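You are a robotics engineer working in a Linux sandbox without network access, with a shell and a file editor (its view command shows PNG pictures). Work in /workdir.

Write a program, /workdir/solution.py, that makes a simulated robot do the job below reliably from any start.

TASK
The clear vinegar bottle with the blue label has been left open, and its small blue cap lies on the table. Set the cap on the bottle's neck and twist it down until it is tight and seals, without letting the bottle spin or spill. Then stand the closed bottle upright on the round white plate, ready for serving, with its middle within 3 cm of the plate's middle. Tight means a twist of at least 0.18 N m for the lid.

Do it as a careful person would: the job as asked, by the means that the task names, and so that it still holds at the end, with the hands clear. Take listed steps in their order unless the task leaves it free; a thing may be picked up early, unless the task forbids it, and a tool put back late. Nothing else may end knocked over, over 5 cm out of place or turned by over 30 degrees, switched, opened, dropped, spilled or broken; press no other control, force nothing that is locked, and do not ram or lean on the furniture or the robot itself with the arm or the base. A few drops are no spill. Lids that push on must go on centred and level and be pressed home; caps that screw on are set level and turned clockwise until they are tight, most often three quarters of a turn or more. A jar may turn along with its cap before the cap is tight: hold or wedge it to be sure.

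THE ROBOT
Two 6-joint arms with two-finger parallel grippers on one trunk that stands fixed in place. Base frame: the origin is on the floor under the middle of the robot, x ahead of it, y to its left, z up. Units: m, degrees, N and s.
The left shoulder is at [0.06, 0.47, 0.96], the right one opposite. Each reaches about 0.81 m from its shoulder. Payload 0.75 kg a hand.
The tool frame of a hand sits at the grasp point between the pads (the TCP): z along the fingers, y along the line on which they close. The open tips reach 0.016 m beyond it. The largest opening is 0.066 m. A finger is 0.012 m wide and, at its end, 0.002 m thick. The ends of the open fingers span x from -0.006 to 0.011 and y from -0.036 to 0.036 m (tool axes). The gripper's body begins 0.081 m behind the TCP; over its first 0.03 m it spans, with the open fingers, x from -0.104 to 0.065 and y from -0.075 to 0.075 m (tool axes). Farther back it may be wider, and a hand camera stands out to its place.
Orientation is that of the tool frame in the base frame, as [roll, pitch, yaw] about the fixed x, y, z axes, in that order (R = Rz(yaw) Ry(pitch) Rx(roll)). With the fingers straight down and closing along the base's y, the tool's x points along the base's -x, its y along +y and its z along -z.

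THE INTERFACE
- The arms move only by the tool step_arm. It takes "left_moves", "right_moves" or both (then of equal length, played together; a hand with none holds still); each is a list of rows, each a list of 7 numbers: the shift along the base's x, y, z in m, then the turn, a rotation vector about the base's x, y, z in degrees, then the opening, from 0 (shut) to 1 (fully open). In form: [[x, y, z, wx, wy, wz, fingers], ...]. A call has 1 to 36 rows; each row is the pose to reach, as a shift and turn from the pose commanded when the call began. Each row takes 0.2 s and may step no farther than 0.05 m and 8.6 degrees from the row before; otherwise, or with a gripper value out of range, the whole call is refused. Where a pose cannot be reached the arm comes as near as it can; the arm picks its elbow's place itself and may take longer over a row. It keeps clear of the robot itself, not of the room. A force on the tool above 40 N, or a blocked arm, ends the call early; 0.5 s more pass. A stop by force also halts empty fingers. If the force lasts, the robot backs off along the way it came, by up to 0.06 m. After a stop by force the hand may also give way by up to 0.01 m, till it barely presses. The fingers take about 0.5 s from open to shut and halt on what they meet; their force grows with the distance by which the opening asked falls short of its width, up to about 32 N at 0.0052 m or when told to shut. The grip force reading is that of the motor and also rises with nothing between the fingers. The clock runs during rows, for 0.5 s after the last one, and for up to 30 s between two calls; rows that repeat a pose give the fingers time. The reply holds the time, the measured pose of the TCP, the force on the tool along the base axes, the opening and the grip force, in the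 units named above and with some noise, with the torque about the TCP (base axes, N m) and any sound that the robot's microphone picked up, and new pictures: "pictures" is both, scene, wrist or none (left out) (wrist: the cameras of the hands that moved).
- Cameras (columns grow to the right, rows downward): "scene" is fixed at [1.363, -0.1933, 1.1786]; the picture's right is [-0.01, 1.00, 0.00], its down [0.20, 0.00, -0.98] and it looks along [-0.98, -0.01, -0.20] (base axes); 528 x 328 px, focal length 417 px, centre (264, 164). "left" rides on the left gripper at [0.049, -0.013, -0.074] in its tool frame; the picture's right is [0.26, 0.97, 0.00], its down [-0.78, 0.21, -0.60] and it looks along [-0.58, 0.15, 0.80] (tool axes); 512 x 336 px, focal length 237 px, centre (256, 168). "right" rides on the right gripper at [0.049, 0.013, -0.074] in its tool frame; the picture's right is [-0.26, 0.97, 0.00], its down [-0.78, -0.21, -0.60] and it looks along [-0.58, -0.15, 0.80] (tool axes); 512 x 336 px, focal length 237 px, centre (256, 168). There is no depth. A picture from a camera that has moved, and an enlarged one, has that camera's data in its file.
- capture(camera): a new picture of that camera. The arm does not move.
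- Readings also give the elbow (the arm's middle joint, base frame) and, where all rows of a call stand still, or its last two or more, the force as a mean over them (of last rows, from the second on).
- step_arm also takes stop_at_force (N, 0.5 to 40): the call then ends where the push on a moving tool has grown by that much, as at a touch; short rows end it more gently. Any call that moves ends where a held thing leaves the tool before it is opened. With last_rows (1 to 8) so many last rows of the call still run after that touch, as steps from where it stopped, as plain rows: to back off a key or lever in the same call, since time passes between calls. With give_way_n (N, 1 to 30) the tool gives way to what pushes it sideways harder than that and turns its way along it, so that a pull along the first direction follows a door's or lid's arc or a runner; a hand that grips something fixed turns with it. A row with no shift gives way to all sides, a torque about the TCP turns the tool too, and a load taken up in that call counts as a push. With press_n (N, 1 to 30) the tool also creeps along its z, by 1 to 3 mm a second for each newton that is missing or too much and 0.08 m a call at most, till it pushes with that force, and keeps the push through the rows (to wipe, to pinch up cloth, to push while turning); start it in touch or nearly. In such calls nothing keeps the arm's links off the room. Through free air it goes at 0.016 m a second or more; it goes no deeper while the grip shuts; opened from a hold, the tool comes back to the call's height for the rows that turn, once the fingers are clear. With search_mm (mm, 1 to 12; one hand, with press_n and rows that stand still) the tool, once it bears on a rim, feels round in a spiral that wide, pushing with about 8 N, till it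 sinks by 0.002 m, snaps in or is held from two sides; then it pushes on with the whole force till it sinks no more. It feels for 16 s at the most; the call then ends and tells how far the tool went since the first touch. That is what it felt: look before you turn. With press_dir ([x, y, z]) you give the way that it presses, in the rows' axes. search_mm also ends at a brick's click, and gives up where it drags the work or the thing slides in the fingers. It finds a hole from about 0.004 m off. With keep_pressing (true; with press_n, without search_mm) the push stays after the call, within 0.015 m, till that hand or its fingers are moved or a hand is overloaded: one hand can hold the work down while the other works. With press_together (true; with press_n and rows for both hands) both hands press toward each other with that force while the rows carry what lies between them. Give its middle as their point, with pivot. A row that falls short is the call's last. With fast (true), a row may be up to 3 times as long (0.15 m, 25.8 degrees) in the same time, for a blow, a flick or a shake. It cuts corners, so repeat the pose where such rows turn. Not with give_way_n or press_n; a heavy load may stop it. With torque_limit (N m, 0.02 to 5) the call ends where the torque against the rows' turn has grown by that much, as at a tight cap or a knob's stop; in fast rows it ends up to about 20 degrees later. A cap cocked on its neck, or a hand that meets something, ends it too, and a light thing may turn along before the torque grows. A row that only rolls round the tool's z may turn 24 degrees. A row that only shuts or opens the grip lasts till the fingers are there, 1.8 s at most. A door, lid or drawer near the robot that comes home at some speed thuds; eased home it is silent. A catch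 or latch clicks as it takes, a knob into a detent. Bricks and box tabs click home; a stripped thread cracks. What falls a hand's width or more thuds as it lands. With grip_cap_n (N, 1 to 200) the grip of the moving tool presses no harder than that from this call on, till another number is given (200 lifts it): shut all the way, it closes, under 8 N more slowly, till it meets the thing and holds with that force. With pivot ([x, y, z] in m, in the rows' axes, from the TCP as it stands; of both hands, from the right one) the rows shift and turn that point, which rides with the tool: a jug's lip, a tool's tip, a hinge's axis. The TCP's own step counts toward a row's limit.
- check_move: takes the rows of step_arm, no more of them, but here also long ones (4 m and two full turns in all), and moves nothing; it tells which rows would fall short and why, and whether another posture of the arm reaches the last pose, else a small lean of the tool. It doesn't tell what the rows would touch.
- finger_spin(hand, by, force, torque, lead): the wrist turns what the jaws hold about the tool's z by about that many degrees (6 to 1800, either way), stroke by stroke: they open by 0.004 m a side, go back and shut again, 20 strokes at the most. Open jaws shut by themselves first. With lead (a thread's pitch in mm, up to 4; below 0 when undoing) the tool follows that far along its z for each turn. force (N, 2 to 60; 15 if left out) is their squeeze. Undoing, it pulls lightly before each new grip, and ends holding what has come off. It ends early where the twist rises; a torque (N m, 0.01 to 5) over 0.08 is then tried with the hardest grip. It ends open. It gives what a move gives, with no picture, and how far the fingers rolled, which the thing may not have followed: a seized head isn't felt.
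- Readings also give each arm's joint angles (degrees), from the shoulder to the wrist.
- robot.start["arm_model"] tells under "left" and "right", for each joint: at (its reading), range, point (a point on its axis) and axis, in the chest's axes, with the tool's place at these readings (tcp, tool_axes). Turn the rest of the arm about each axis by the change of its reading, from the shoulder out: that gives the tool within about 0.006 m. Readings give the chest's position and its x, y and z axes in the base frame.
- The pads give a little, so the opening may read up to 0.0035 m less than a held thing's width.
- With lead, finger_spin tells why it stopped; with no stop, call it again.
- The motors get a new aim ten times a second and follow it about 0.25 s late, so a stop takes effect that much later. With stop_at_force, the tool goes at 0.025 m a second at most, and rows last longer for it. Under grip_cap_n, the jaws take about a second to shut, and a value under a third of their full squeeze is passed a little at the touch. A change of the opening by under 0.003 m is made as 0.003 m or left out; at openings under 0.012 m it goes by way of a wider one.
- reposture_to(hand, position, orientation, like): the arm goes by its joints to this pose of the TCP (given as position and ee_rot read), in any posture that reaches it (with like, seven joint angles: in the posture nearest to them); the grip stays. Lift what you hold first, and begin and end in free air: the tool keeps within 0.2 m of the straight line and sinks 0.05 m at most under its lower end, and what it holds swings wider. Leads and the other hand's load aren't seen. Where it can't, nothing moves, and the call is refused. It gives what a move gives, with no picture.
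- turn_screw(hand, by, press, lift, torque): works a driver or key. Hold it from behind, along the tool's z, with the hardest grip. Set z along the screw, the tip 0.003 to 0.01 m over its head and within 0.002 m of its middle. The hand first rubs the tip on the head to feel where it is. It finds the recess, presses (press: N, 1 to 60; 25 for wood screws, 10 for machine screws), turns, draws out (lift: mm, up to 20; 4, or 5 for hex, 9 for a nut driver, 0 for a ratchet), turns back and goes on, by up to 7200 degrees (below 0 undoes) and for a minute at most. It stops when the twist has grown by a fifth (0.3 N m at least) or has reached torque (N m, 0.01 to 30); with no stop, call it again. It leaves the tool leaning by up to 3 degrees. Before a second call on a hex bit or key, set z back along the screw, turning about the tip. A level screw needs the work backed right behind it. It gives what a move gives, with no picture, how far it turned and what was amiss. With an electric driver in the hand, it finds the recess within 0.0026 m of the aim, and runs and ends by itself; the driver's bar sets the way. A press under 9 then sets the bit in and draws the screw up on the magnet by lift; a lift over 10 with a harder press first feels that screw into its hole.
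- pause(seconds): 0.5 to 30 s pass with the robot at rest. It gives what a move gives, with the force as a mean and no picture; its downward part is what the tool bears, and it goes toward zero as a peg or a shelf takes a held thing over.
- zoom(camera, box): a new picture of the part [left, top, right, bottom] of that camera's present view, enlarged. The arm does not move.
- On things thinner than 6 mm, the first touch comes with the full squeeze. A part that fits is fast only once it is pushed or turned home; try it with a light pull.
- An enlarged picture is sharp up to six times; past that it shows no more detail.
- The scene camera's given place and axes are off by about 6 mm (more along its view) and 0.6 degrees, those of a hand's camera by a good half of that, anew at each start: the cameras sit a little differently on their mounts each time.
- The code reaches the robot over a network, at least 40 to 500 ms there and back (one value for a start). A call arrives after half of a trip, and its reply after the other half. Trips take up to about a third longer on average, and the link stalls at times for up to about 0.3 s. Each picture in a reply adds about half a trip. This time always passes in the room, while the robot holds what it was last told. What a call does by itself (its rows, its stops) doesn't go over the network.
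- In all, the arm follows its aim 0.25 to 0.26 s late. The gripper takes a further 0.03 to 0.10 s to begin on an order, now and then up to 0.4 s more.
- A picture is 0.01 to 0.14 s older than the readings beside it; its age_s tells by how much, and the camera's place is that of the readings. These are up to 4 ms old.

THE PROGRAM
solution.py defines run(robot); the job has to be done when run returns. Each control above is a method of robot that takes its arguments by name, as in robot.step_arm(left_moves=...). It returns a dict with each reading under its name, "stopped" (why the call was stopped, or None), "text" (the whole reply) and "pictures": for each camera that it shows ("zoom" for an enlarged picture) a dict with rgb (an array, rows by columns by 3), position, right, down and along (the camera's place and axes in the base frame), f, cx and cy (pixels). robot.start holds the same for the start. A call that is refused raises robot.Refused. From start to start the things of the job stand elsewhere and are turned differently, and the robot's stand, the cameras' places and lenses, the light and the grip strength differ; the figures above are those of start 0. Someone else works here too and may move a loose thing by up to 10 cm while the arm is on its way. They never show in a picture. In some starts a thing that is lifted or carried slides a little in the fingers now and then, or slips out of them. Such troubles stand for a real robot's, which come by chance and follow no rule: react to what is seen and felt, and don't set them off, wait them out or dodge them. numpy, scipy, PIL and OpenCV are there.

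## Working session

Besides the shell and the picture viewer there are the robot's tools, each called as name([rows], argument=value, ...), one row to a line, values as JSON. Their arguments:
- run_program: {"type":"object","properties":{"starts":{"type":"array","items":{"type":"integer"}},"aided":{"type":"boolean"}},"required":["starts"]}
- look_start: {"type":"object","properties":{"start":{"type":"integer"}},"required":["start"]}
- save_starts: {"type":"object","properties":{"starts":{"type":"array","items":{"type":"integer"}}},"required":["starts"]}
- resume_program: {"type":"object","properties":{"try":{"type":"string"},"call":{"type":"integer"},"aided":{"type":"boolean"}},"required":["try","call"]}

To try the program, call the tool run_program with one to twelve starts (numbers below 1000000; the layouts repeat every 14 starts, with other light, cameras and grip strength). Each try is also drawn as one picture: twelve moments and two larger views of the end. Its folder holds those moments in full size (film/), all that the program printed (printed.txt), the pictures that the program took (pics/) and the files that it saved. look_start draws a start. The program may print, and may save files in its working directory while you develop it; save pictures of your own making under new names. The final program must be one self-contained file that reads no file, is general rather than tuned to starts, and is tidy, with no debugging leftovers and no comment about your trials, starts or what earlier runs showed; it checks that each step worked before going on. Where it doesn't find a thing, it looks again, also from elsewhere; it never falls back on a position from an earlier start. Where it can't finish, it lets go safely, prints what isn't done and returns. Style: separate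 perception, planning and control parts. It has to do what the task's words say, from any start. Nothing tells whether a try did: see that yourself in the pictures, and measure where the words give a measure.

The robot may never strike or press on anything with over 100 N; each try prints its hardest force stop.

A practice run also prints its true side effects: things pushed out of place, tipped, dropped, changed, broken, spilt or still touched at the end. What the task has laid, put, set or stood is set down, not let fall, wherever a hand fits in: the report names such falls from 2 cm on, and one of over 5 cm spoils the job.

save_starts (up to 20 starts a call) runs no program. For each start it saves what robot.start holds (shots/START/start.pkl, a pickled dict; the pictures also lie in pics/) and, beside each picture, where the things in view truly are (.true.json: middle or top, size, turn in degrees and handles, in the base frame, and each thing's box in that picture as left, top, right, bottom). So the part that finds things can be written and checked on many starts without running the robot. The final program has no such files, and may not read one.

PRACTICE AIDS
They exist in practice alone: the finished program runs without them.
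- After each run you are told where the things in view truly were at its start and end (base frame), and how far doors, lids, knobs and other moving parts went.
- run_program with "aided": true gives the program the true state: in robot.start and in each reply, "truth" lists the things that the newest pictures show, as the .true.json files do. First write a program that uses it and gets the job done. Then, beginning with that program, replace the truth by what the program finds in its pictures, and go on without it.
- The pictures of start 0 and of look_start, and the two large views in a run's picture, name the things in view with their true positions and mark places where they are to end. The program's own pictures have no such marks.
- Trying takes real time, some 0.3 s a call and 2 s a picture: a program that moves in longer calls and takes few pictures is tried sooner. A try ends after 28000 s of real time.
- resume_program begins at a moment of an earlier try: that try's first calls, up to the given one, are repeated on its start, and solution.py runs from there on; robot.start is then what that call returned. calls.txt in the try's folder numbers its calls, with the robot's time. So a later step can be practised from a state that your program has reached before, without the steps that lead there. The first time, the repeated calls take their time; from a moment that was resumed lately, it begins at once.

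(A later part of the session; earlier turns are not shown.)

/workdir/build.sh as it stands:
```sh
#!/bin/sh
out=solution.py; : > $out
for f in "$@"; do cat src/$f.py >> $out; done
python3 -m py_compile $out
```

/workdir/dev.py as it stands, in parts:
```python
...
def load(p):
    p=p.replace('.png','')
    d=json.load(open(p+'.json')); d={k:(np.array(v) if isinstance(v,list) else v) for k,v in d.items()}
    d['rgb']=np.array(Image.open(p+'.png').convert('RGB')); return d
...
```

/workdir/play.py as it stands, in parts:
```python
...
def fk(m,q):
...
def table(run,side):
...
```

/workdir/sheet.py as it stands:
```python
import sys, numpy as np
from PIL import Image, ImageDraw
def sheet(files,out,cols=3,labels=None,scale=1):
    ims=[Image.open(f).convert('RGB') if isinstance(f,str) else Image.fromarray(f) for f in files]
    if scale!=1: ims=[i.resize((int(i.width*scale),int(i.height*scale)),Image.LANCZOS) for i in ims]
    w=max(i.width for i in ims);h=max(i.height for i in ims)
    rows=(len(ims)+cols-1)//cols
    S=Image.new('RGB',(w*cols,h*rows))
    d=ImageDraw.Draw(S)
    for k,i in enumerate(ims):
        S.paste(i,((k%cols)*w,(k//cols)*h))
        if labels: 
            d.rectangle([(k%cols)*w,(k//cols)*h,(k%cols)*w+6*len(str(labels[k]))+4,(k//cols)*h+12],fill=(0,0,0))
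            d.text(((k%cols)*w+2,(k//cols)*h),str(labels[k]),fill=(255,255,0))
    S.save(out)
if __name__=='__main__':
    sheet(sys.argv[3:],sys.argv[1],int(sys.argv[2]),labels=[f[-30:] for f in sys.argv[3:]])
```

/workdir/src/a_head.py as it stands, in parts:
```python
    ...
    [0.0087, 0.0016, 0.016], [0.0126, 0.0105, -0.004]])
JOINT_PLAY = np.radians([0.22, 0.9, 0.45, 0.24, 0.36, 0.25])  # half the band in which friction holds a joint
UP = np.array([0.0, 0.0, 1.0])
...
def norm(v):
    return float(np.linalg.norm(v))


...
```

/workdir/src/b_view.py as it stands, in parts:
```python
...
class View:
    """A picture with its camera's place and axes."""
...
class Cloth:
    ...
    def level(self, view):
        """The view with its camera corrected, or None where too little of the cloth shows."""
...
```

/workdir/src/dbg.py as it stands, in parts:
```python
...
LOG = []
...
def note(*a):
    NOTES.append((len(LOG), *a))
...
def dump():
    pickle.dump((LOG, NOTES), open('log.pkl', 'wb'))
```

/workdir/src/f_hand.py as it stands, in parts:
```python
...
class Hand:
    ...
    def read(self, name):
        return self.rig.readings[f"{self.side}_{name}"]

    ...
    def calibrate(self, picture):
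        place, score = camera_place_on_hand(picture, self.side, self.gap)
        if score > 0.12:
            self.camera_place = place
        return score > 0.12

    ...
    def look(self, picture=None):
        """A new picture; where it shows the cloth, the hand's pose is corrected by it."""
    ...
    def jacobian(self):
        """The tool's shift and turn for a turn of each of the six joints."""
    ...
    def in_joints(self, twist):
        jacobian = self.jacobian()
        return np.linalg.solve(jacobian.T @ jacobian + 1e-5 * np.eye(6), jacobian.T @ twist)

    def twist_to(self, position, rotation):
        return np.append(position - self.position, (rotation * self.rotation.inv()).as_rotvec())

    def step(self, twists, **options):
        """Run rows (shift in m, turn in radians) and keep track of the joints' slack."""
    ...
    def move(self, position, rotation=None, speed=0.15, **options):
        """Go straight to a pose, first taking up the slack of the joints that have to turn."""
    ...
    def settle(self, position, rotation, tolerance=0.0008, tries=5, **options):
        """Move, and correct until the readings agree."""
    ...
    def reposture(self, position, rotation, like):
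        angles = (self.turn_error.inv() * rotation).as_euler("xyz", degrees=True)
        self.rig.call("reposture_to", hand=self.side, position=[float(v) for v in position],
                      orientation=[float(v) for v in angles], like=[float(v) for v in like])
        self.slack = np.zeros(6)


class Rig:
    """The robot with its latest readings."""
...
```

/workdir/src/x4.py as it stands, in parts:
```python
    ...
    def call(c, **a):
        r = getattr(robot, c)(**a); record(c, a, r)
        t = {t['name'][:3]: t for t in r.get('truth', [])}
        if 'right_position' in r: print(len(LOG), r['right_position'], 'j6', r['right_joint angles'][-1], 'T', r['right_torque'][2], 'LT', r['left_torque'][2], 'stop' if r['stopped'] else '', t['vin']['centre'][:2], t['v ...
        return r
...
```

run_program(starts=[2,6,9])

```text
start 2: the program ran to its end; ended at 129 s after 80 calls; force stops 0; side effects: none; picture: runs/010_start2/film.png
truly, at the start (base frame, m): vinegar bottle middle [0.425, -0.003, 0.866], turned -37.0 degrees; side plate middle [0.366, 0.193, 0.76], turned 160.0 degrees; lid middle [0.39, -0.2, 0.759], turned -90.0 degrees
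truly, at the end (base frame, m): vinegar bottle middle [0.425, -0.003, 0.866], turned -37.0 degrees; side plate middle [0.366, 0.193, 0.76], turned 160.0 degrees; lid middle [0.39, -0.2, 0.759], turned -90.0 degrees
right [1.4 1.2 2.1] [3.5 3.1 4. ]
solution.py:486: UserWarning: Gimbal lock detected. Setting third angle to zero since it is not possible to uniquely determine all angles.
  try: job(robot)
left [3.  2.3 2.3] [6.4 4.  4.3]

start 6: the program ran to its end; ended at 120 s after 80 calls; force stops 0; side effects: none; picture: runs/010_start6/film.png
truly, at the start (base frame, m): vinegar bottle middle [0.293, 0.005, 0.866], turned 153.0 degrees; side plate middle [0.384, 0.265, 0.76], turned -18.0 degrees; lid middle [0.39, -0.15, 0.759], turned -90.0 degrees
truly, at the end (base frame, m): vinegar bottle middle [0.293, 0.005, 0.866], turned 153.0 degrees; side plate middle [0.384, 0.265, 0.76], turned -18.0 degrees; lid middle [0.39, -0.15, 0.759], turned -90.0 degrees
right [3.1 2.6 3.3] [4.8 5.1 4.7]
solution.py:486: UserWarning: Gimbal lock detected. Setting third angle to zero since it is not possible to uniquely determine all angles.
  try: job(robot)
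left [2.5 2.6 2.2] [9.  6.7 4. ]

start 9: the program ran to its end; ended at 104 s after 80 calls; force stops 0; side effects: none; picture: runs/010_start9/film.png
truly, at the start (base frame, m): vinegar bottle middle [0.479, 0.032, 0.866], turned -158.0 degrees; side plate middle [0.35, 0.226, 0.76], turned 127.0 degrees; lid middle [0.39, -0.15, 0.759], turned -90.0 degrees
truly, at the end (base frame, m): vinegar bottle middle [0.479, 0.032, 0.866], turned -158.0 degrees; side plate middle [0.35, 0.226, 0.76], turned 127.0 degrees; lid middle [0.39, -0.15, 0.759], turned -90.0 degrees
right [1.5 1.4 2.1] [2.9 2.8 3.1]
solution.py:486: UserWarning: Gimbal lock detected. Setting third angle to zero since it is not possible to uniquely determine all angles.
  try: job(robot)
left [3.  1.7 2.6] [6.6 3.4 6.1]
```

```bash
cd /workdir; python3 play.py runs/010_start6 right | sed -n 4,30p | cut -c1-46,84-130;  python3 play.py runs/010_start6 left | sed -n 4,26p | cut -c1-46,84-130; python3 -c "
import pickle
d=pickle.load(open('shots/3/start.pkl','rb'))
print(d['arm_model']['right'])"
```

```text
  5  0.09+  1.35+ -1.98- -0.05-  1.15+  0.15+  | [ 19.0  70.0] [ 2.1  3.8 -0.4]
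  6 -0.01- -0.58  -0.81- -0.06+  0.12+ -0.10-  | [ 19.1  68.6] [ 1.0  0.9  8.9]
  7  0.47+ -0.74   0.08+ -0.57- -0.06-  0.34+  | [ 19.0  69.9] [-2.0  0.2  5.5]
  8  0.23+ -1.45   0.32+ -0.23-  0.02+  0.30+  | [ 18.9  70.6] [-2.5 -1.9  9.7]
  9 -0.10- -1.32-  0.06+ -0.09+  0.05-  0.23   | [ 18.0  71.1] [-0.4 -2.4 10.0]
 10  0.26+  0.51  -0.77  -0.28-  0.13+ -0.08-  | [ 18.0  71.0] [ 0.8  2.9  0.1]
 11 -0.15-  0.74  -0.73- -0.05+ -0.18- -0.36   | [ 18.0  70.7] [ 3.5  2.4 -2.0]
 12  0.07-  0.91  -0.45  -0.38-  0.21+ -0.03-  | [ 18.1  70.6] [ 1.7  1.1 -4.8]
 13  0.29+  0.87+  0.13+ -0.16+ -0.11-  0.34+  | [ 18.3  71.1] [-0.8  1.8 -7.6]
 14  0.05-  0.81  -0.95- -0.44-  0.39+  0.14-  | [ 18.4  70.8] [ 2.6  1.6 -1.4]
 15  0.08+  0.77  -0.63-  0.01+ -0.27-  0.33+  | [ 18.4  70.2] [ 1.8  3.6 -2.8]
 16 -0.17-  0.73  -0.30+ -0.03   0.42  -0.28-  | [ 18.4  71.1] [ 1.4 -0.6 -4.2]
 17  0.26+ -1.43-  0.04+ -0.13  -0.18-  0.21+  | [ 18.2  72.0] [-2.0 -0.1 11.0]
 18  0.24  -1.33-  0.03+ -0.61   0.33+  0.28   | [ 17.6  72.3] [-1.6 -2.5 10.2]
 19  0.16   0.62  -0.56+ -0.39-  0.10-  0.31   | [ 17.6  72.9] [ 1.5  1.9 -1.9]
 20  0.06-  0.82+ -0.89- -0.17+  0.22+  0.05-  | [ 18.3  70.3] [ 2.1  2.5 -1.9]
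 21  0.24+  1.06  -1.06+ -0.16-  0.70-  0.30+  | [ 18.3  71.9] [ 0.4  2.8 -2.8]
 22  0.06-  1.11+ -1.14- -0.13+  0.47+ -0.03-  | [ 18.5  70.1] [ 2.2  2.8 -2.8]
 23  0.33+ -1.11- -0.12+ -0.30- -0.05-  0.21+  | [ 18.0  71.9] [-1.7  0.3  9.4]
 24 -0.15- -1.23- -0.26+  0.03+  0.31+ -0.41   | [ 17.7  72.2] [-0.2 -2.1 10.9]
 25 -0.02  -1.09- -1.13  -0.17-  0.38-  0.01-  | [ 17.4  72.1] [  1.2   0.3  14.6]
 26  0.16+  0.95+ -1.14-  0.11+  0.78+  0.07+  | [ 18.7  69.3] [ 0.0  2.8 -1.5]
 27  0.03-  0.66+ -0.63- -0.32-  0.25-  0.18-  | [ 19.2  68.8] [ 1.9  1.1 -1.9]
 28  0.03+ -1.29  -0.02+  0.01-  0.28+ -0.05+  | [ 19.1  69.6] [-1.7 -2.0 10.2]
 29 -0.07- -1.29- -0.05+ -0.01+ -0.17- -0.01-  | [ 15.5  75.3] [-0.1 -1.1 10.1]
 30  0.28+ -0.93- -0.51+ -0.46-  0.43+  0.58+  | [ 15.2  75.7] [-1.0 -0.4  9.7]
 31 -0.14   0.99  -1.09- -0.02- -0.15-  0.29+  | [ 15.3  75.1] [ 4.2  3.8 -1.9]
 45  0.38+ -0.03+ -1.26-  0.56+  0.17- -0.77-  | [ 20.3  89.3] [-2.4 -3.1 10.7]
 46  0.26+ -1.80  -0.55- -0.26+  0.48+  0.23-  | [ 20.4  88.3] [-3.6  3.9 25.9]
 47 -0.11- -1.99   0.05+  0.51- -0.14- -0.53+  | [ 20.4  89.7] [-0.7  6.2 20.7]
 48 -0.12- -1.99   0.08   0.02+  0.33+ -0.11-  | [ 20.4  89.8] [-0.3  6.7 22.1]
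 49 -0.12  -2.04   0.07  -0.74  -0.06-  0.74   | [ 20.3  89.9] [-1.7  5.6 22.4]
 50 -0.13  -1.97  -0.10  -0.52-  0.52+  0.44+  | [ 20.3  90.0] [-0.2  6.3 24.3]
 51 -0.02  -2.30  -0.17   0.93  -0.23  -1.23   | [ 20.3  90.0] [-1.5  6.5 25.2]
 52  0.20  -2.48  -0.95   0.15+  0.11- -0.49-  | [ 20.2  90.0] [-3.6  4.9 35.3]
 53 -0.17  -2.61  -0.95- -0.44-  0.22+  0.31+  | [ 20.2  89.8] [-0.6  7.1 37.6]
 54 -0.15- -2.68- -0.31+  0.66- -0.41- -0.77+  | [ 19.4  91.4] [-1.1  7.7 30.0]
 55 -0.08  -2.40  -1.24-  0.55+  0.22+ -0.80-  | [ 19.3  90.9] [-0.2  6.4 36.5]
 56 -0.03+ -0.82  -0.02+ -0.65- -0.37-  0.45+  | [ 19.3  91.1] [-1.7  1.4  8.7]
 57 -0.17- -2.64-  0.10  -0.63-  0.11-  0.49+  | [ 18.9  91.2] [-1.7  8.2 28.8]
 58  0.10+ -2.48-  0.08+ -0.48   0.30+  0.38   | [ 18.6  91.4] [-3.7  7.0 27.5]
 59 -0.20- -0.55  -0.23+  0.23  -0.13- -0.48+  | [ 18.6  91.8] [ 1.6  2.1  7.4]
 60  0.16+ -0.41   0.02  -0.89+  0.52+  0.54-  | [ 18.6  91.9] [-1.9  0.4  6.6]
 61 -0.30  -0.36  -0.04+ -0.76- -0.09-  0.80+  | [ 18.6  92.3] [ 1.7  1.6  4.7]
 62 -0.09- -0.27  -1.07   0.38+  0.49+ -0.23   | [ 18.7  92.3] [  2.4   0.3  12.7]
 63 -0.07-  0.02+ -1.57-  1.18+ -0.40- -1.25-  | [ 19.8  89.5] [ 2.0 -1.9 10.7]
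 64 -0.01  -0.05+ -1.22-  0.14+  0.08- -0.11-  | [ 20.1  88.7] [ 1.0 -1.4 10.8]
 65  0.01  -1.84  -0.15  -0.87-  0.05+  0.88+  | [ 20.1  88.7] [-2.8  4.6 22.5]
 66  0.24+ -0.03  -0.20+  0.06- -0.01+ -0.11+  | [ 20.1  89.8] [-2.3 -1.4  1.9]
 67 -0.05- -0.04  -1.04   0.32+  0.13- -0.50-  | [ 20.2  89.7] [ 1.6 -1.0  9.2]
{'at': [49.88, 5.52, 0.0, 77.41, 0.01, 97.57, 49.71], 'range': [[-175.0, 175.0], [-104.0, 70.0], [0.0, 0.0], [2.0, 178.0], [-175.0, 175.0], [-105.0, 126.0], [-175.0, 175.0]], 'point': [[0.06, -0.47, -0.0481], [0.06, -0.47, 0.0], [0.06, -0.47, 0.0], [0.1168, -0.4026, 0.2929], [0.2447, -0.2508, 0.3175], [0.3086, -0.1749, 0.3298], [0.308, -0.1756, 0.2251]], 'axis': [[0.0, 0.0, 1.0], [-0.7647, 0.6444, 0.0], [0.0, 0.0, 0.0], [-0.7647, 0.6444, 0.0], [0.6395, 0.7589, 0.1231], [-0.7647, 0.6443, 0.0002], [-0.0057, -0.0065, -1.0]], 'slides': [False, False, False, False, False, False, False], 'tcp': [0.3075, -0.1762, 0.1301], 'tool_axes': [[-1.0, -0.0022, 0.0049], [-0.0023, 1.0, -0.0065], [-0.0049, -0.0065, -1.0]]}
```

```bash
cd /workdir; cat > src/x5.py <<'EOF'
def pointing_down(heading):
    return Rotation.from_euler("ZY", [heading, 180], degrees=True)
def pointing_level(heading):
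    return Rotation.from_euler("ZYZ", [heading, 90, 180], degrees=True)
def run(robot):
    global debug
    debug = lambda *a: None
    try: job(robot)
    finally: dump()
def fine(h, q, rot, mode):
    J = h.jacobian()
    if mode == 'A':
        wanted = h.in_joints(h.twist_to(q, rot)); act = abs(wanted) > np.radians(0.06); gain = 1
    else:
        wanted = np.append(np.linalg.solve(J[:3, :3], q - h.position), np.zeros(3))
        act = abs(wanted) * np.linalg.norm(J[:3], axis=0) > 0.0004; wanted = wanted * act; gain = 1 if mode == 'B' else 0.8
    lead = J @ np.where(act, np.sign(wanted) * JOINT_PLAY * gain - h.slack, 0)
    if mode == 'C': lead = J @ np.where(act, np.sign(wanted) * np.maximum(JOINT_PLAY * gain - np.sign(wanted) * h.slack, 0), 0)
    twist = J @ wanted
    h.step([lead * k for k in (0.3, 0.6, 0.85, 1)] + [lead + k * twist for k in (0.3, 0.6, 0.85, 1, 1)])
def job(robot):
    rig = Rig(robot); L, R = rig.left, rig.right
    def trial(h, p, rot):
        for mode in 'ABC':
            rng = np.random.default_rng(1)
            h.settle(p, rot, tries=2)
            out = []
            for k in range(9):
                q = p + rng.normal(0, 0.004, 3); e = []
                for n in range(3):
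                    fine(h, q, rot, mode); e.append(norm(h.position - q) * 1000)
                out.append(e)
            print(h.side, mode, np.round(np.median(out, 0), 1), np.round(np.max(out, 0), 1), np.round(np.degrees(h.twist_to(q, rot)[3:]), 1))
    L.move(np.array([0.27, 0.2, 1.15]))
    R.move(np.array([0.33, -0.2, 1.06]), pointing_down(0))
    trial(R, np.array([0.33, -0.11, 1.03]), pointing_down(0))
    R.move(np.array([0.3, -0.35, 1.08]), pointing_down(0))
    rot = pointing_level(-53)
    L.reposture(np.array([0.3, 0.0, 1.15]), rot * Rotation.from_euler('y', 1, degrees=True), [60, 10, 0, 130, -160, 50, 0])
    trial(L, np.array([0.33, -0.10, 1.12]), rot)
EOF
./build.sh a_head dbg b_view c_fit f_hand x5
```

```text
(no output)
```

run_program(starts=[6,9], aided=true)

```text
start 6: the program ran to its end; ended at 451 s after 178 calls; force stops 0; side effects: none; picture: runs/011_start6/film.png
truly, at the start (base frame, m): vinegar bottle middle [0.293, 0.005, 0.866], turned 153.0 degrees; side plate middle [0.384, 0.265, 0.76], turned -18.0 degrees; lid middle [0.39, -0.15, 0.759], turned -90.0 degrees
truly, at the end (base frame, m): vinegar bottle middle [0.293, 0.005, 0.866], turned 153.0 degrees; side plate middle [0.384, 0.265, 0.76], turned -18.0 degrees; lid middle [0.39, -0.15, 0.759], turned -90.0 degrees
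right A [2.9 2.8 3.6] [7.3 4.7 5.6] [-0.   0.2 -0.1]
right B [3.1 2.4 3.1] [4.2 4.7 4.3] [ 0.9 -0.4 -0.5]
right C [4.  1.5 1.8] [6.1 3.  4.3] [ 1.4 -0.6 -1.1]
left A [2.9 2.3 2.9] [5.  3.7 5.7] [-0.7 -0.4  0.2]
left B [2.4 1.7 2.5] [6.3 3.  3.6] [-0.   0.2  1. ]
left C [2.9 3.1 2.2] [4.4 4.7 3.8] [-0. -0.  1.]

start 9: the program ran to its end; ended at 418 s after 178 calls; force stops 0; side effects: none; picture: runs/011_start9/film.png
truly, at the start (base frame, m): vinegar bottle middle [0.479, 0.032, 0.866], turned -158.0 degrees; side plate middle [0.35, 0.226, 0.76], turned 127.0 degrees; lid middle [0.39, -0.15, 0.759], turned -90.0 degrees
truly, at the end (base frame, m): vinegar bottle middle [0.479, 0.032, 0.866], turned -158.0 degrees; side plate middle [0.35, 0.226, 0.76], turned 127.0 degrees; lid middle [0.39, -0.15, 0.759], turned -90.0 degrees
right A [2.5 2.3 2.5] [3.8 4.8 3.7] [ 0.1 -0.2 -0.3]
right B [1.9 1.1 2.2] [2.9 2.8 2.9] [ 0.5 -0.9 -0.3]
right C [2.1 2.  2.2] [3.5 5.1 5.4] [ 0.8 -1.1 -0.3]
left A [3.9 2.4 3.2] [7.2 4.7 5.4] [ 0.1 -0.  -0.2]
left B [3.8 2.3 3.4] [6.6 3.4 4.8] [-0.6  0.1  0.7]
left C [3.  2.9 2.7] [6.  4.6 4.6] [0.2 0.1 0.9]
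```

```bash
cd /workdir; python3 - <<'EOF'
import pickle,numpy as np
from play import *
run='runs/011_start6';side='right'
st=pickle.load(open(f'shots/6/start.pkl','rb'));m=st['arm_model'][side]
L,N=pickle.load(open(run+'/log.pkl','rb'))
np.set_printoptions(precision=2,suppress=True,linewidth=200,sign=' ',floatmode='fixed')
for i in range(35,60):
    c,a,r=L[i];r0=L[i-1][2]
    q=np.radians(np.delete(r[side+'_joint angles'],2));q0=np.radians(np.delete(r0[side+'_joint angles'],2))
    J=fk(m,q0)[2]; row=np.array(a[side+'_moves'][-1][:6]);row[3:]=np.radians(row[3:])
    dq=np.degrees(np.linalg.solve(J,row))
    print(i+1,'cmd',dq[:3],'got',np.degrees(q-q0),np.array(r['right_position'])*1000-np.array(r0['right_position'])*1000, 'viaFK',(fk(m,q)[0]-fk(m,q0)[0])*1000)
EOF
```

```text
36 cmd [-0.47 -0.22 -1.01] got [-0.50 -0.20 -0.40  0.10 -0.20 -0.30] [ 3.80 -0.40  4.20] viaFK [ 3.97 -0.72  3.70]
37 cmd [ 1.41 -0.74  2.27] got [ 1.30 -1.10  2.00  0.00 -0.10  0.20] [-12.80  -0.60  -2.60] viaFK [-12.89  -0.24  -1.88]
38 cmd [-0.72  2.08 -1.55] got [-0.10  0.10 -0.70 -0.30  0.00  0.10] [ 3.20  0.80  3.60] viaFK [ 2.96  0.98  2.91]
39 cmd [-0.00  0.26  0.98] got [-0.20  0.10  0.30  0.00  0.00  0.10] [ 0.70 -1.20 -2.20] viaFK [ 0.74 -1.65 -2.37]
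40 cmd [-0.26  0.27 -1.21] got [-0.40  0.40 -0.90  0.20  0.10 -0.20] [ 3.50  0.90  0.60] viaFK [ 3.87  1.15  1.59]
41 cmd [-0.00 -1.91  1.28] got [ 0.00  0.00  0.30 -0.10  0.10  0.00] [-0.40 -1.40 -1.20] viaFK [-0.53 -1.31 -1.58]
42 cmd [ 0.52 -0.00  0.00] got [ 0.60 -0.10  0.30 -0.10 -0.10  0.40] [-3.70  1.70 -1.10] viaFK [-3.99  1.94 -0.79]
43 cmd [-1.36 -0.00 -1.19] got [-1.30  0.00 -0.50  0.00  0.00 -0.40] [ 9.00 -4.30  3.10] viaFK [ 9.22 -4.74  2.63]
44 cmd [ 0.77 -0.00  1.17] got [ 0.50 -0.10  0.60  0.10 -0.20  0.10] [-4.10  1.10 -2.80] viaFK [-4.30  1.40 -2.37]
45 cmd [-0.61 -0.27 -1.11] got [-0.40  0.00 -0.60  0.00  0.10 -0.10] [ 3.50 -0.40  3.80] viaFK [ 3.53 -0.54  3.16]
46 cmd [ 1.01 -0.00  2.14] got [ 0.80 -0.10  1.80  0.00 -0.30  0.20] [-8.20 -0.30 -8.60] viaFK [-8.18 -0.49 -8.67]
47 cmd [-0.68 -0.25 -1.20] got [-0.40 -0.10 -1.20  0.10  0.60 -0.10] [ 3.70 -0.40  6.50] viaFK [ 3.39 -0.08  7.06]
48 cmd [ 0.61  2.08  1.28] got [ 0.30  0.00  1.10  0.00 -0.40  0.10] [-4.00  0.00 -5.60] viaFK [-3.32 -0.55 -5.76]
49 cmd [-1.17  0.60 -2.20] got [-1.10  1.00 -1.90  0.00  0.40 -0.20] [11.60 -0.60  2.10] viaFK [10.72 -0.08  2.09]
50 cmd [ 0.94 -2.00  1.19] got [ 0.90  0.00  0.70  0.10 -0.20  0.20] [-7.20  3.00 -3.00] viaFK [-6.98  3.10 -3.66]
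51 cmd [-0.89 -0.20 -1.17] got [-0.80 -0.10 -0.90  0.00  0.30 -0.20] [ 5.80 -1.40  4.90] viaFK [ 6.20 -2.24  5.50]
52 cmd [ 1.15 -0.87  2.33] got [ 1.10 -0.80  1.60  0.00 -0.40  0.10] [-10.10   0.60  -2.10] viaFK [-9.96  1.11 -2.10]
53 cmd [-0.80 -0.20  0.00] got [-0.50 -0.20  0.30  0.00  0.20  0.00] [ 2.20 -4.10 -0.30] viaFK [ 1.95 -3.91 -0.00]
54 cmd [ 0.62  1.88 -1.35] got [ 0.30  0.00 -1.00 -0.10  0.10  0.10] [ 0.30  3.90  5.60] viaFK [ 0.24  3.68  5.24]
55 cmd [ 0.18  0.70 -1.07] got [ 0.10  0.30 -0.60  0.20 -0.20  0.00] [ 0.50  3.50  0.60] viaFK [ 0.65  3.39  0.82]
56 cmd [-0.00  0.28 -0.32] got [ 0.00  0.40 -0.70  0.00  0.10  0.00] [ 1.30  2.10  0.80] viaFK [ 1.49  2.03  0.54]
57 cmd [-0.50  0.00  1.19] got [-0.20  0.00  0.80  0.00 -0.20 -0.20] [ 0.20 -3.00 -4.50] viaFK [ 0.08 -2.55 -4.22]
58 cmd [ 0.65 -3.96  3.54] got [ 0.50 -2.00  3.40 -0.20  0.10  0.10] [-10.60  -9.90  -1.70] viaFK [-11.20  -9.89  -2.23]
59 cmd [-0.56 -0.10  0.11] got [-0.30 -0.10 -0.10  0.00  0.20  0.00] [ 1.30 -1.80  0.50] viaFK [ 1.57 -1.73  1.29]
60 cmd [ 0.59  1.86  0.00] got [ 0.20  0.00  0.20  0.10 -0.10  0.00] [-2.00  1.20 -0.50] viaFK [-1.72  0.82 -1.04]
```

```bash
cd /workdir; cat > play2.py <<'EOF'
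from play import *
np.set_printoptions(precision=2,suppress=True,linewidth=200,sign=' ',floatmode='fixed')
for run in ['010_start2','010_start6','010_start9','011_start6','011_start9']:
  for side in ('right','left'):
    T=table('runs/'+run,side)
    T=T[4:-1]
    e=np.array([t[1] for t in T]);m=np.array([t[2] for t in T])
    s=f'{run} {side:5s}'
    for j in (0,1,2,4):
        mv=abs(m[:,j])>0.15
        A=np.stack([np.ones(mv.sum()),np.sign(m[mv,j]),np.clip(m[mv,j],-1.5,1.5)],1)
        x=np.linalg.lstsq(A,e[mv,j],rcond=None)[0]; x2=np.linalg.lstsq(A[:,:2],e[mv,j],rcond=None)[0]
        st=abs(e[~mv,j]-x2[0]) if (~mv).sum() else [0]
        s+=f' | j{j+1} k {x2[1]:.2f} ({x[1]:.2f},{x[2]:5.2f}) sd {np.std(A@x-e[mv,j]):.2f} st {np.percentile(st,90):.2f}'
    print(s)
EOF
python3 play2.py
```

```text
010_start2 right | j1 k 0.16 (0.16, 0.01) sd 0.08 st 0.27 | j2 k 1.01 (0.92, 0.13) sd 0.09 st 1.03 | j3 k 0.40 (0.36, 0.06) sd 0.19 st 0.71 | j5 k 0.24 (0.25,-0.02) sd 0.17 st 0.73
010_start2 left  | j1 k 0.14 (0.14,-0.01) sd 0.07 st 0.22 | j2 k 1.16 (1.12, 0.08) sd 0.08 st 1.19 | j3 k 0.42 (0.31, 0.20) sd 0.09 st 0.56 | j5 k 0.17 (0.09, 0.10) sd 0.21 st 0.27
010_start6 right | j1 k 0.14 (0.14,-0.01) sd 0.10 st 0.21 | j2 k 1.04 (0.97, 0.13) sd 0.17 st 1.26 | j3 k 0.38 (0.41,-0.03) sd 0.35 st 0.62 | j5 k 0.17 (0.32,-0.15) sd 0.22 st 0.61
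010_start6 left  | j1 k 0.15 (0.17,-0.05) sd 0.11 st 0.21 | j2 k 1.28 (1.14, 0.27) sd 0.08 st 1.30 | j3 k 0.51 (0.51,-0.00) sd 0.26 st 0.58 | j5 k 0.20 (0.16, 0.06) sd 0.23 st 0.36
010_start9 right | j1 k 0.17 (0.13, 0.09) sd 0.10 st 0.22 | j2 k 1.00 (0.92, 0.12) sd 0.16 st 1.15 | j3 k 0.47 (0.31, 0.21) sd 0.22 st 0.75 | j5 k 0.24 (0.23, 0.02) sd 0.23 st 0.47
010_start9 left  | j1 k 0.14 (0.15,-0.02) sd 0.07 st 0.23 | j2 k 1.15 (1.09, 0.14) sd 0.04 st 1.18 | j3 k 0.43 (0.47,-0.07) sd 0.16 st 0.48 | j5 k 0.27 (0.08, 0.27) sd 0.21 st 0.56
011_start6 right | j1 k 0.11 (0.14,-0.05) sd 0.09 st 0.20 | j2 k 1.07 (1.10,-0.05) sd 0.17 st 1.22 | j3 k 0.29 (0.24, 0.07) sd 0.23 st 0.63 | j5 k 0.04 (-0.16, 0.35) sd 0.22 st 0.26
011_start6 left  | j1 k 0.13 (0.13, 0.01) sd 0.08 st 0.27 | j2 k 1.17 (1.15, 0.05) sd 0.12 st 1.20 | j3 k 0.44 (0.45,-0.03) sd 0.17 st 0.59 | j5 k 0.05 (-0.14, 0.33) sd 0.21 st 0.27
011_start9 right | j1 k 0.14 (0.13, 0.03) sd 0.08 st 0.26 | j2 k 0.90 (0.93,-0.04) sd 0.16 st 1.12 | j3 k 0.32 (0.36,-0.05) sd 0.22 st 0.70 | j5 k 0.06 (-0.11, 0.34) sd 0.21 st 0.30
011_start9 left  | j1 k 0.10 (0.11,-0.02) sd 0.08 st 0.15 | j2 k 1.12 (1.11, 0.03) sd 0.07 st 1.12 | j3 k 0.35 (0.33, 0.03) sd 0.13 st 0.49 | j5 k 0.03 (-0.08, 0.18) sd 0.22 st 0.18
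```

```bash
cd /workdir; cat > play2.py <<'EOF'
from play import *
np.set_printoptions(precision=2,suppress=True,linewidth=200,sign=' ',floatmode='fixed')
T=table('runs/011_start9','right')[35:62]
for i,e,m,tau,q,d in T: print(i,' '.join(f"{x:5.2f}{'+' if y>0.15 else '-' if y<-0.15 else ' '}" for x,y in zip(e,m)),m[[0,1,2,4]])
EOF
python3 play2.py
```

```text
37  0.21+ -0.93- -0.04+ -0.13   0.36-  0.01  [ 0.90 -0.40  1.10 -0.40]
38 -0.06- -1.12  -0.03+ -0.21  -0.21+  0.22  [-0.30 -0.10  0.20  0.50]
39  0.13+  0.78  -0.73- -0.15   0.11- -0.06+ [ 0.40  0.00 -0.60 -0.30]
40 -0.16-  0.79   0.18+ -0.16  -0.05   0.11- [-0.80  0.10  0.20  0.10]
41  0.17+  0.65+ -0.53- -0.16  -0.12   0.06  [ 0.20  0.30 -0.30  0.10]
42 -0.12- -0.89- -0.22+ -0.10   0.17-  0.12  [-0.20 -0.30  0.60 -0.20]
43 -0.10- -0.88  -0.65- -0.07  -0.08+  0.18  [-0.40  0.00 -0.80  0.20]
44 -0.03   1.10  -0.44+ -0.16   0.33-  0.04  [ 0.00  0.00  0.90 -0.30]
45  0.19+  0.75+ -0.62- -0.18  -0.03+  0.02  [ 0.20  0.30 -1.10  0.30]
46  0.33  -0.77- -0.21+ -0.24+  0.30-  0.17  [ 0.00 -0.50  1.80 -0.30]
47  0.31+  1.10  -1.18  -0.29   0.27   0.13  [ 0.20  0.00 -0.10  0.00]
48  0.29   1.09  -1.09- -0.29   0.20   0.11  [ 0.00  0.10 -0.20  0.00]
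49 -0.04-  0.67+ -0.53- -0.25   0.00+  0.13  [-0.60  1.00 -1.50  0.30]
50  0.16+ -1.02- -0.06+ -0.16   0.11   0.01+ [ 0.30 -0.40  0.70  0.00]
51 -0.07- -0.91  -0.69- -0.29  -0.07   0.11  [-0.40 -0.10 -0.50  0.10]
52  0.28+ -0.99-  0.08+ -0.14   0.08-  0.02  [ 0.70 -0.60  1.20 -0.20]
53  0.25  -0.94  -0.07  -0.14   0.11  -0.01  [ 0.00  0.00  0.10  0.10]
54  0.01- -0.87  -0.69- -0.30   0.01   0.22- [-0.20 -0.10 -0.50  0.10]
55  0.15+  0.52+ -0.21- -0.14  -0.22   0.05  [ 0.60  0.90 -1.70  0.10]
56 -0.13- -0.95- -0.13+ -0.09   0.16-  0.12  [-0.30 -0.40  1.10 -0.30]
57  0.19+  0.92  -1.05- -0.23+  0.26   0.03  [ 0.30  0.00 -0.60 -0.10]
58 -0.05- -0.75- -0.32+ -0.29   0.37   0.07  [-0.40 -2.10  4.10  0.00]
59  0.30+  0.97  -0.92- -0.23   0.08+  0.10  [ 0.30  0.10 -0.30  0.20]
60 -0.12   1.00  -0.14  -0.11-  0.16   0.07  [-0.10  0.10  0.10  0.00]
61 -0.11-  0.83+ -0.83- -0.19-  0.31+  0.11  [-0.30  2.30 -3.50  0.20]
62  0.03  -0.99-  0.05+ -0.23+  0.22   0.24  [-0.10 -0.30  0.40  0.00]
63  0.03   0.70+ -0.53- -0.29  -0.02+  0.23  [ 0.00  0.40 -1.20  0.40]
```

```bash
cd /workdir; cat > reach.py <<'EOF'
from play import *
st=pickle.load(open('shots/3/start.pkl','rb'))
def solve(side,p,rot,q0):
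    m=st['arm_model'][side]; q=np.radians(q0).astype(float)
    T0=np.array(m['tool_axes']).T
    for _ in range(200):
        a,b,J=fk(m,q); cur=b*R.from_matrix(T0)
        e=np.append(p-[0,0,.96]-a,(rot*cur.inv()).as_rotvec())
        d=np.linalg.solve(J.T@J+1e-4*np.eye(6),J.T@e); q+=d*min(1,0.2/abs(d).max())
    return np.degrees(q),np.linalg.norm(e)
lev=lambda h:R.from_euler('ZYZ',[h,90,180],degrees=True)
down=lambda h:R.from_euler('ZY',[h,180],degrees=True)
np.set_printoptions(precision=0,suppress=True,linewidth=200)
if __name__=='__main__':
  for r in (0.22,0.27,0.31,0.37,0.45,0.55,0.65,0.72,0.76,0.79):
    s=f'{r:.2f}'
    for off in (12,30,50,70):
        b=np.radians(-45); p=np.array([.06+r*np.cos(b),.47+r*np.sin(b),.96])
        q,e=solve('left',p,lev(-45+off),[45,10,130,-160,50,0]); s+=f' | {off} {q[1:]} {"X" if e>1e-3 else ""}'
    print(s)
  for z in (0.77,0.89,1.0,1.03,1.06,1.1,1.15):
    s=f'{z:.2f}'
    for r in (0.3,0.4,0.45,0.5,0.55,0.6):
        q,e=solve('right',np.array([.06+r,-.47,z]),down(0),[0,10,80,0,90,0]); s+=f' | {r} {q[[1,2,4]]} {"X" if e>1e-3 else ""}'
    print(s)
EOF
python3 reach.py
```

```text
0.22 | 12 [   0.  182. -109.   91.    2.]  | 30 [  2. 170. -85.  91.  -7.]  | 50 [  8. 157. -72.  95. -15.]  | 70 [ 14. 144. -61. 101. -19.] 
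0.27 | 12 [   1.  175. -139.   87.   -3.]  | 30 [   4.  165. -104.   87.  -11.]  | 50 [ 10. 151. -83.  92. -18.]  | 70 [ 17. 137. -69. 100. -24.] 
0.31 | 12 [   3.  168. -148.   83.   -5.]  | 30 [   7.  159. -113.   84.  -13.]  | 50 [ 13. 145. -90.  90. -22.]  | 70 [ 20. 131. -74.  99. -28.] 
0.37 | 12 [   8.  157. -154.   76.   -7.]  | 30 [  12.  148. -122.   79.  -17.]  | 50 [ 18. 135. -97.  87. -27.]  | 70 [ 25. 119. -80.  97. -35.] 
0.45 | 12 [  15.  141. -157.   68.   -9.]  | 30 [  19.  133. -127.   72.  -22.]  | 50 [  26.  119. -102.   82.  -34.]  | 70 [ 34. 102. -86.  94. -44.] 
0.55 | 12 [  26.  119. -157.   57.  -13.]  | 30 [  30.  111. -128.   63.  -30.]  | 50 [  37.   96. -104.   75.  -45.]  | 70 [ 48.  74. -89.  91. -58.] 
0.65 | 12 [  38.   93. -155.   44.  -18.]  | 30 [  43.   84. -124.   53.  -42.]  | 50 [  53.   64. -101.   69.  -61.]  | 70 [ 77.  15. -90.  88. -88.] X
0.72 | 12 [  49.   71. -149.   34.  -26.]  | 30 [  56.   58. -115.   46.  -56.]  | 50 [ 82.   5. -89.  64. -93.] X | 70 [ 80.   9. -90.  85. -91.] X
0.76 | 12 [  58.   53. -141.   26.  -36.]  | 30 [  68.   32. -103.   41.  -73.]  | 50 [ 74.  20. -93.  62. -85.] X | 70 [ 82.   5. -90.  84. -93.] X
0.79 | 12 [  69.   32. -122.   19.  -56.]  | 30 [ 77.  15. -93.  38. -87.] X | 50 [ 75.  19. -92.  61. -86.] X | 70 [ 83.   3. -90.  83. -94.] X
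0.77 | 0.3 [ 18. 132.  31.]  | 0.4 [ 29. 109.  42.]  | 0.45 [36. 95. 49.]  | 0.5 [44. 80. 56.]  | 0.55 [53. 61. 66.]  | 0.6 [70. 27. 83.] 
0.89 | 0.3 [ -1. 126.  55.]  | 0.4 [ 15. 103.  61.]  | 0.45 [24. 90. 66.]  | 0.5 [33. 74. 73.]  | 0.55 [45. 53. 82.]  | 0.6 [64. 17. 99.] X
1.00 | 0.3 [-10. 113.  77.]  | 0.4 [ 9. 91. 81.]  | 0.45 [18. 77. 85.]  | 0.5 [30. 59. 92.]  | 0.55 [ 47.  27. 106.]  | 0.6 [ 52.  22. 106.] X
1.03 | 0.3 [-11. 108.  83.]  | 0.4 [ 8. 86. 86.]  | 0.45 [18. 71. 91.]  | 0.5 [30. 52. 98.]  | 0.55 [ 49.  18. 113.] X | 0.6 [ 49.  21. 109.] X
1.06 | 0.3 [-11. 102.  89.]  | 0.4 [ 8. 80. 92.]  | 0.45 [19. 65. 97.]  | 0.5 [ 32.  43. 105.]  | 0.55 [ 46.  20. 114.] X | 0.6 [ 47.  21. 111.] X
1.10 | 0.3 [-11.  94.  97.]  | 0.4 [  9.  71. 100.]  | 0.45 [ 21.  54. 105.]  | 0.5 [ 41.  19. 120.]  | 0.55 [ 42.  22. 116.] X | 0.6 [ 45.  21. 114.] X
1.15 | 0.3 [ -9.  83. 106.]  | 0.4 [ 12.  57. 111.]  | 0.45 [ 27.  33. 120.]  | 0.5 [ 35.  22. 122.] X | 0.55 [ 39.  21. 120.] X | 0.6 [ 41.  20. 118.] X
```

```bash
cd /workdir; python3 - <<'EOF'
import re
s=open('src/a_head.py').read()
s=s.replace('JOINT_PLAY = np.radians([0.22, 0.9, 0.45, 0.24, 0.36, 0.25])','JOINT_PLAY = np.radians([0.14, 1.05, 0.38, 0.12, 0.15, 0.1])')
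open('src/a_head.py','w').write(s)
EOF
cat > src/x6.py <<'EOF'
def pointing_down(heading, lean=0):
    return Rotation.from_euler("ZY", [heading, 180 - lean], degrees=True)
def pointing_level(heading):
    return Rotation.from_euler("ZYZ", [heading, 90, 180], degrees=True)
def run(robot):
    global debug
    debug = lambda *a: None
    try: job(robot)
    finally: dump()
def job(robot):
    rig = Rig(robot); L, R = rig.left, rig.right
    for h in (L, R):
        h.calibrate(robot.start['pictures'][h.side]); h.look(robot.start['pictures'][h.side])
    def keep(v, name): note(name, v.picture, v.position, v.axes, rig.readings['truth'])
    L.move(np.array([0.26, 0.30, 1.15]), pointing_down(-20, 10)); keep(L.look(), 'L')
    R.move(np.array([0.29, -0.17, 1.15]), pointing_down(0, 12)); keep(R.look(), 'A')
    R.move(np.array([0.38, -0.25, 1.15]), pointing_down(0, 15)); keep(R.look(), 'C')
    R.move(np.array([0.32, -0.14, 1.15]), pointing_down(70, 28)); keep(R.look(), 'B')
    p = rig.call('capture', camera='scene')['pictures']['scene']
    v = rig.cloth.level(View(p)); print(v is not None); keep(v or View(p), 'S')
    LOG.clear()
EOF
./build.sh a_head dbg b_view c_fit f_hand x6
```

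```text
(no output)
```

run_program(starts=[0,1,2,3,4,5,6], aided=true)

```text
start 0: the program ran to its end; ended at 17 s after 9 calls; force stops 0; side effects: none; picture: runs/012_start0/film.png
truly, at the start (base frame, m): vinegar bottle middle [0.502, -0.099, 0.866], turned 27.0 degrees; side plate middle [0.438, 0.25, 0.76], turned 90.0 degrees
truly, at the end (base frame, m): vinegar bottle middle [0.502, -0.099, 0.866], turned 27.0 degrees; side plate middle [0.438, 0.25, 0.76], turned 90.0 degrees; cap middle [0.637, 0.421, 1.034], turned -90.0 degrees; lid middle [0.39, -0.2, 0.759], turned -90.0 degrees
True

start 1: the program ran to its end; ended at 13 s after 9 calls; force stops 0; side effects: none; picture: runs/012_start1/film.png
truly, at the start (base frame, m): vinegar bottle middle [0.375, 0.007, 0.866], turned 137.0 degrees; side plate middle [0.401, 0.299, 0.76], turned -30.0 degrees; lid middle [0.44, -0.15, 0.759], turned -90.0 degrees
truly, at the end (base frame, m): vinegar bottle middle [0.375, 0.007, 0.866], turned 137.0 degrees; side plate middle [0.401, 0.299, 0.76], turned -30.0 degrees; lid middle [0.44, -0.15, 0.759], turned -90.0 degrees
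True

start 2: the program ran to its end; ended at 16 s after 9 calls; force stops 0; side effects: none; picture: runs/012_start2/film.png
truly, at the start (base frame, m): vinegar bottle middle [0.425, -0.003, 0.866], turned -37.0 degrees; side plate middle [0.366, 0.193, 0.76], turned 160.0 degrees; lid middle [0.39, -0.2, 0.759], turned -90.0 degrees
truly, at the end (base frame, m): vinegar bottle middle [0.425, -0.003, 0.866], turned -37.0 degrees; side plate middle [0.366, 0.193, 0.76], turned 160.0 degrees; cap middle [0.637, 0.421, 1.034], turned -90.0 degrees; lid middle [0.39, -0.2, 0.759], turned -90.0 degrees
True

start 3: the program ran to its end; ended at 13 s after 9 calls; force stops 0; side effects: none; picture: runs/012_start3/film.png
truly, at the start (base frame, m): vinegar bottle middle [0.317, -0.046, 0.866], turned 156.0 degrees; side plate middle [0.318, 0.205, 0.76], turned 99.0 degrees; lid middle [0.39, -0.2, 0.759], turned -90.0 degrees
truly, at the end (base frame, m): vinegar bottle middle [0.317, -0.046, 0.866], turned 156.0 degrees; side plate middle [0.318, 0.205, 0.76], turned 99.0 degrees; lid middle [0.39, -0.2, 0.759], turned -90.0 degrees; cap middle [0.637, 0.421, 1.034], turned -90.0 degrees
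True

start 4: the program ran to its end; ended at 12 s after 9 calls; force stops 0; side effects: none; picture: runs/012_start4/film.png
truly, at the start (base frame, m): vinegar bottle middle [0.44, -0.073, 0.866], turned 28.0 degrees; side plate middle [0.336, 0.193, 0.76], turned -87.0 degrees; lid middle [0.39, -0.15, 0.759], turned -90.0 degrees
truly, at the end (base frame, m): vinegar bottle middle [0.44, -0.073, 0.866], turned 28.0 degrees; side plate middle [0.336, 0.193, 0.76], turned -87.0 degrees; lid middle [0.39, -0.15, 0.759], turned -90.0 degrees; cap middle [0.637, 0.471, 1.034], turned -90.0 degrees
True

start 5: the program ran to its end; ended at 18 s after 9 calls; force stops 0; side effects: none; picture: runs/012_start5/film.png
truly, at the start (base frame, m): vinegar bottle middle [0.518, -0.2, 0.866], turned -31.0 degrees; side plate middle [0.416, 0.072, 0.76], turned 40.0 degrees; lid middle [0.44, -0.2, 0.759], turned -90.0 degrees
truly, at the end (base frame, m): vinegar bottle middle [0.518, -0.2, 0.866], turned -31.0 degrees; side plate middle [0.416, 0.072, 0.76], turned 40.0 degrees; lid middle [0.44, -0.2, 0.759], turned -90.0 degrees
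True

start 6: the program ran to its end; ended at 15 s after 9 calls; force stops 0; side effects: none; picture: runs/012_start6/film.png
truly, at the start (base frame, m): vinegar bottle middle [0.293, 0.005, 0.866], turned 153.0 degrees; side plate middle [0.384, 0.265, 0.76], turned -18.0 degrees; lid middle [0.39, -0.15, 0.759], turned -90.0 degrees
truly, at the end (base frame, m): vinegar bottle middle [0.293, 0.005, 0.866], turned 153.0 degrees; side plate middle [0.384, 0.265, 0.76], turned -18.0 degrees; lid middle [0.39, -0.15, 0.759], turned -90.0 degrees; cap middle [0.637, 0.471, 1.034], turned -90.0 degrees
True
```

run_program(starts=[7,8,9,10,11,12,13], aided=true)

```text
start 7: the program ran to its end; ended at 15 s after 9 calls; force stops 0; side effects: none; picture: runs/013_start7/film.png
truly, at the start (base frame, m): vinegar bottle middle [0.48, -0.12, 0.866], turned 29.0 degrees; side plate middle [0.347, 0.247, 0.76], turned -42.0 degrees; lid middle [0.34, -0.15, 0.759], turned -90.0 degrees; water cup middle [0.568, 0.047, 0.774], turned -122.0 degrees
truly, at the end (base frame, m): vinegar bottle middle [0.48, -0.12, 0.866], turned 29.0 degrees; side plate middle [0.347, 0.247, 0.76], turned -42.0 degrees; cap middle [0.587, 0.471, 1.034], turned -90.0 degrees; lid middle [0.34, -0.15, 0.759], turned -90.0 degrees
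True

start 8: the program ran to its end; ended at 13 s after 9 calls; force stops 0; side effects: none; picture: runs/013_start8/film.png
truly, at the start (base frame, m): vinegar bottle middle [0.48, -0.032, 0.866], turned 97.0 degrees; side plate middle [0.422, 0.155, 0.76], turned 12.0 degrees; lid middle [0.39, -0.15, 0.759], turned -90.0 degrees
truly, at the end (base frame, m): vinegar bottle middle [0.48, -0.032, 0.866], turned 97.0 degrees; side plate middle [0.422, 0.155, 0.76], turned 12.0 degrees; lid middle [0.39, -0.15, 0.759], turned -90.0 degrees; cap middle [0.637, 0.471, 1.034], turned -90.0 degrees
True

start 9: the program ran to its end; ended at 13 s after 9 calls; force stops 0; side effects: none; picture: runs/013_start9/film.png
truly, at the start (base frame, m): vinegar bottle middle [0.479, 0.032, 0.866], turned -158.0 degrees; side plate middle [0.35, 0.226, 0.76], turned 127.0 degrees; lid middle [0.39, -0.15, 0.759], turned -90.0 degrees
truly, at the end (base frame, m): vinegar bottle middle [0.479, 0.032, 0.866], turned -158.0 degrees; side plate middle [0.35, 0.226, 0.76], turned 127.0 degrees; lid middle [0.39, -0.15, 0.759], turned -90.0 degrees; cap middle [0.637, 0.471, 1.034], turned -90.0 degrees
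True

start 10: the program ran to its end; ended at 13 s after 9 calls; force stops 0; side effects: none; picture: runs/013_start10/film.png
truly, at the start (base frame, m): vinegar bottle middle [0.309, -0.043, 0.866], turned -105.0 degrees; side plate middle [0.334, 0.332, 0.76], turned -148.0 degrees; lid middle [0.39, -0.15, 0.759], turned -90.0 degrees
truly, at the end (base frame, m): vinegar bottle middle [0.309, -0.043, 0.866], turned -105.0 degrees; side plate middle [0.334, 0.332, 0.76], turned -148.0 degrees; lid middle [0.39, -0.15, 0.759], turned -90.0 degrees; cap middle [0.637, 0.471, 1.034], turned -90.0 degrees
True

start 11: the program ran to its end; ended at 14 s after 9 calls; force stops 0; side effects: none; picture: runs/013_start11/film.png
truly, at the start (base frame, m): vinegar bottle middle [0.506, 0.01, 0.866], turned -72.0 degrees; side plate middle [0.401, 0.219, 0.76], turned -61.0 degrees; lid middle [0.39, -0.1, 0.759], turned -90.0 degrees
truly, at the end (base frame, m): vinegar bottle middle [0.506, 0.01, 0.866], turned -72.0 degrees; side plate middle [0.401, 0.219, 0.76], turned -61.0 degrees; lid middle [0.39, -0.1, 0.759], turned -90.0 degrees; cap middle [0.637, 0.521, 1.034], turned -90.0 degrees
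True

start 12: the program ran to its end; ended at 12 s after 9 calls; force stops 0; side effects: none; picture: runs/013_start12/film.png
truly, at the start (base frame, m): vinegar bottle middle [0.392, 0.006, 0.866], turned -66.0 degrees; side plate middle [0.304, 0.182, 0.76], turned -171.0 degrees; lid middle [0.39, -0.15, 0.759], turned -90.0 degrees; cap middle [0.637, 0.471, 1.034], turned -90.0 degrees
truly, at the end (base frame, m): vinegar bottle middle [0.392, 0.006, 0.866], turned -66.0 degrees; side plate middle [0.304, 0.182, 0.76], turned -171.0 degrees; lid middle [0.39, -0.15, 0.759], turned -90.0 degrees; cap middle [0.637, 0.471, 1.034], turned -90.0 degrees
True

start 13: the program ran to its end; ended at 12 s after 9 calls; force stops 0; side effects: none; picture: runs/013_start13/film.png
truly, at the start (base frame, m): vinegar bottle middle [0.404, 0.036, 0.866], turned -3.0 degrees; side plate middle [0.309, 0.237, 0.76], turned -10.0 degrees; lid middle [0.39, -0.1, 0.759], turned -90.0 degrees; cap middle [0.637, 0.521, 1.034], turned -90.0 degrees; tamarind cup middle [0.633, 0.262, 0.772], turned -104.0 degrees; water cup middle [0.618, 0.097, 0.774], turned -122.0 degrees; garlic cup middle [0.625, 0.37, 0.77], turned 28.0 degrees
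truly, at the end (base frame, m): vinegar bottle middle [0.404, 0.036, 0.866], turned -3.0 degrees; side plate middle [0.309, 0.237, 0.76], turned -10.0 degrees; lid middle [0.39, -0.1, 0.759], turned -90.0 degrees; cap middle [0.637, 0.521, 1.034], turned -90.0 degrees
True
```

```bash
cd /workdir; cat > data.py <<'EOF'
import pickle,glob,numpy as np
def lib(parts='a_head dbg b_view c_fit d_find'):
    ns={}
    import os
    exec(''.join(open(f'src/{f}.py').read() for f in parts.split() if os.path.exists(f'src/{f}.py')),ns)
    ns['debug']=lambda *a:None
    return type('M',(),{k:(staticmethod(v) if callable(v) and not isinstance(v,type) else v) for k,v in ns.items() if not k.startswith('__')})
def survey(M):
    for s in range(14):
        run=glob.glob(f'runs/01[23]_start{s}')[0]
        _,N=pickle.load(open(run+'/log.pkl','rb'))
        T={t['name']:np.array(t['centre']) for n in N for t in n[5]}
        for n in N: yield s,n[1],M.View(n[2],n[3],n[4]),T
EOF
python3 - <<'EOF'
from data import *
from sheet import sheet
M=lib()
D=[d for d in survey(M) if d[0] in (0,5,7,10,11)]
sheet([d[2].picture['rgb'] for d in D],'view/a.png',5,[d[:2] for d in D],scale=0.72)
EOF
```

```text
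(no output)
```

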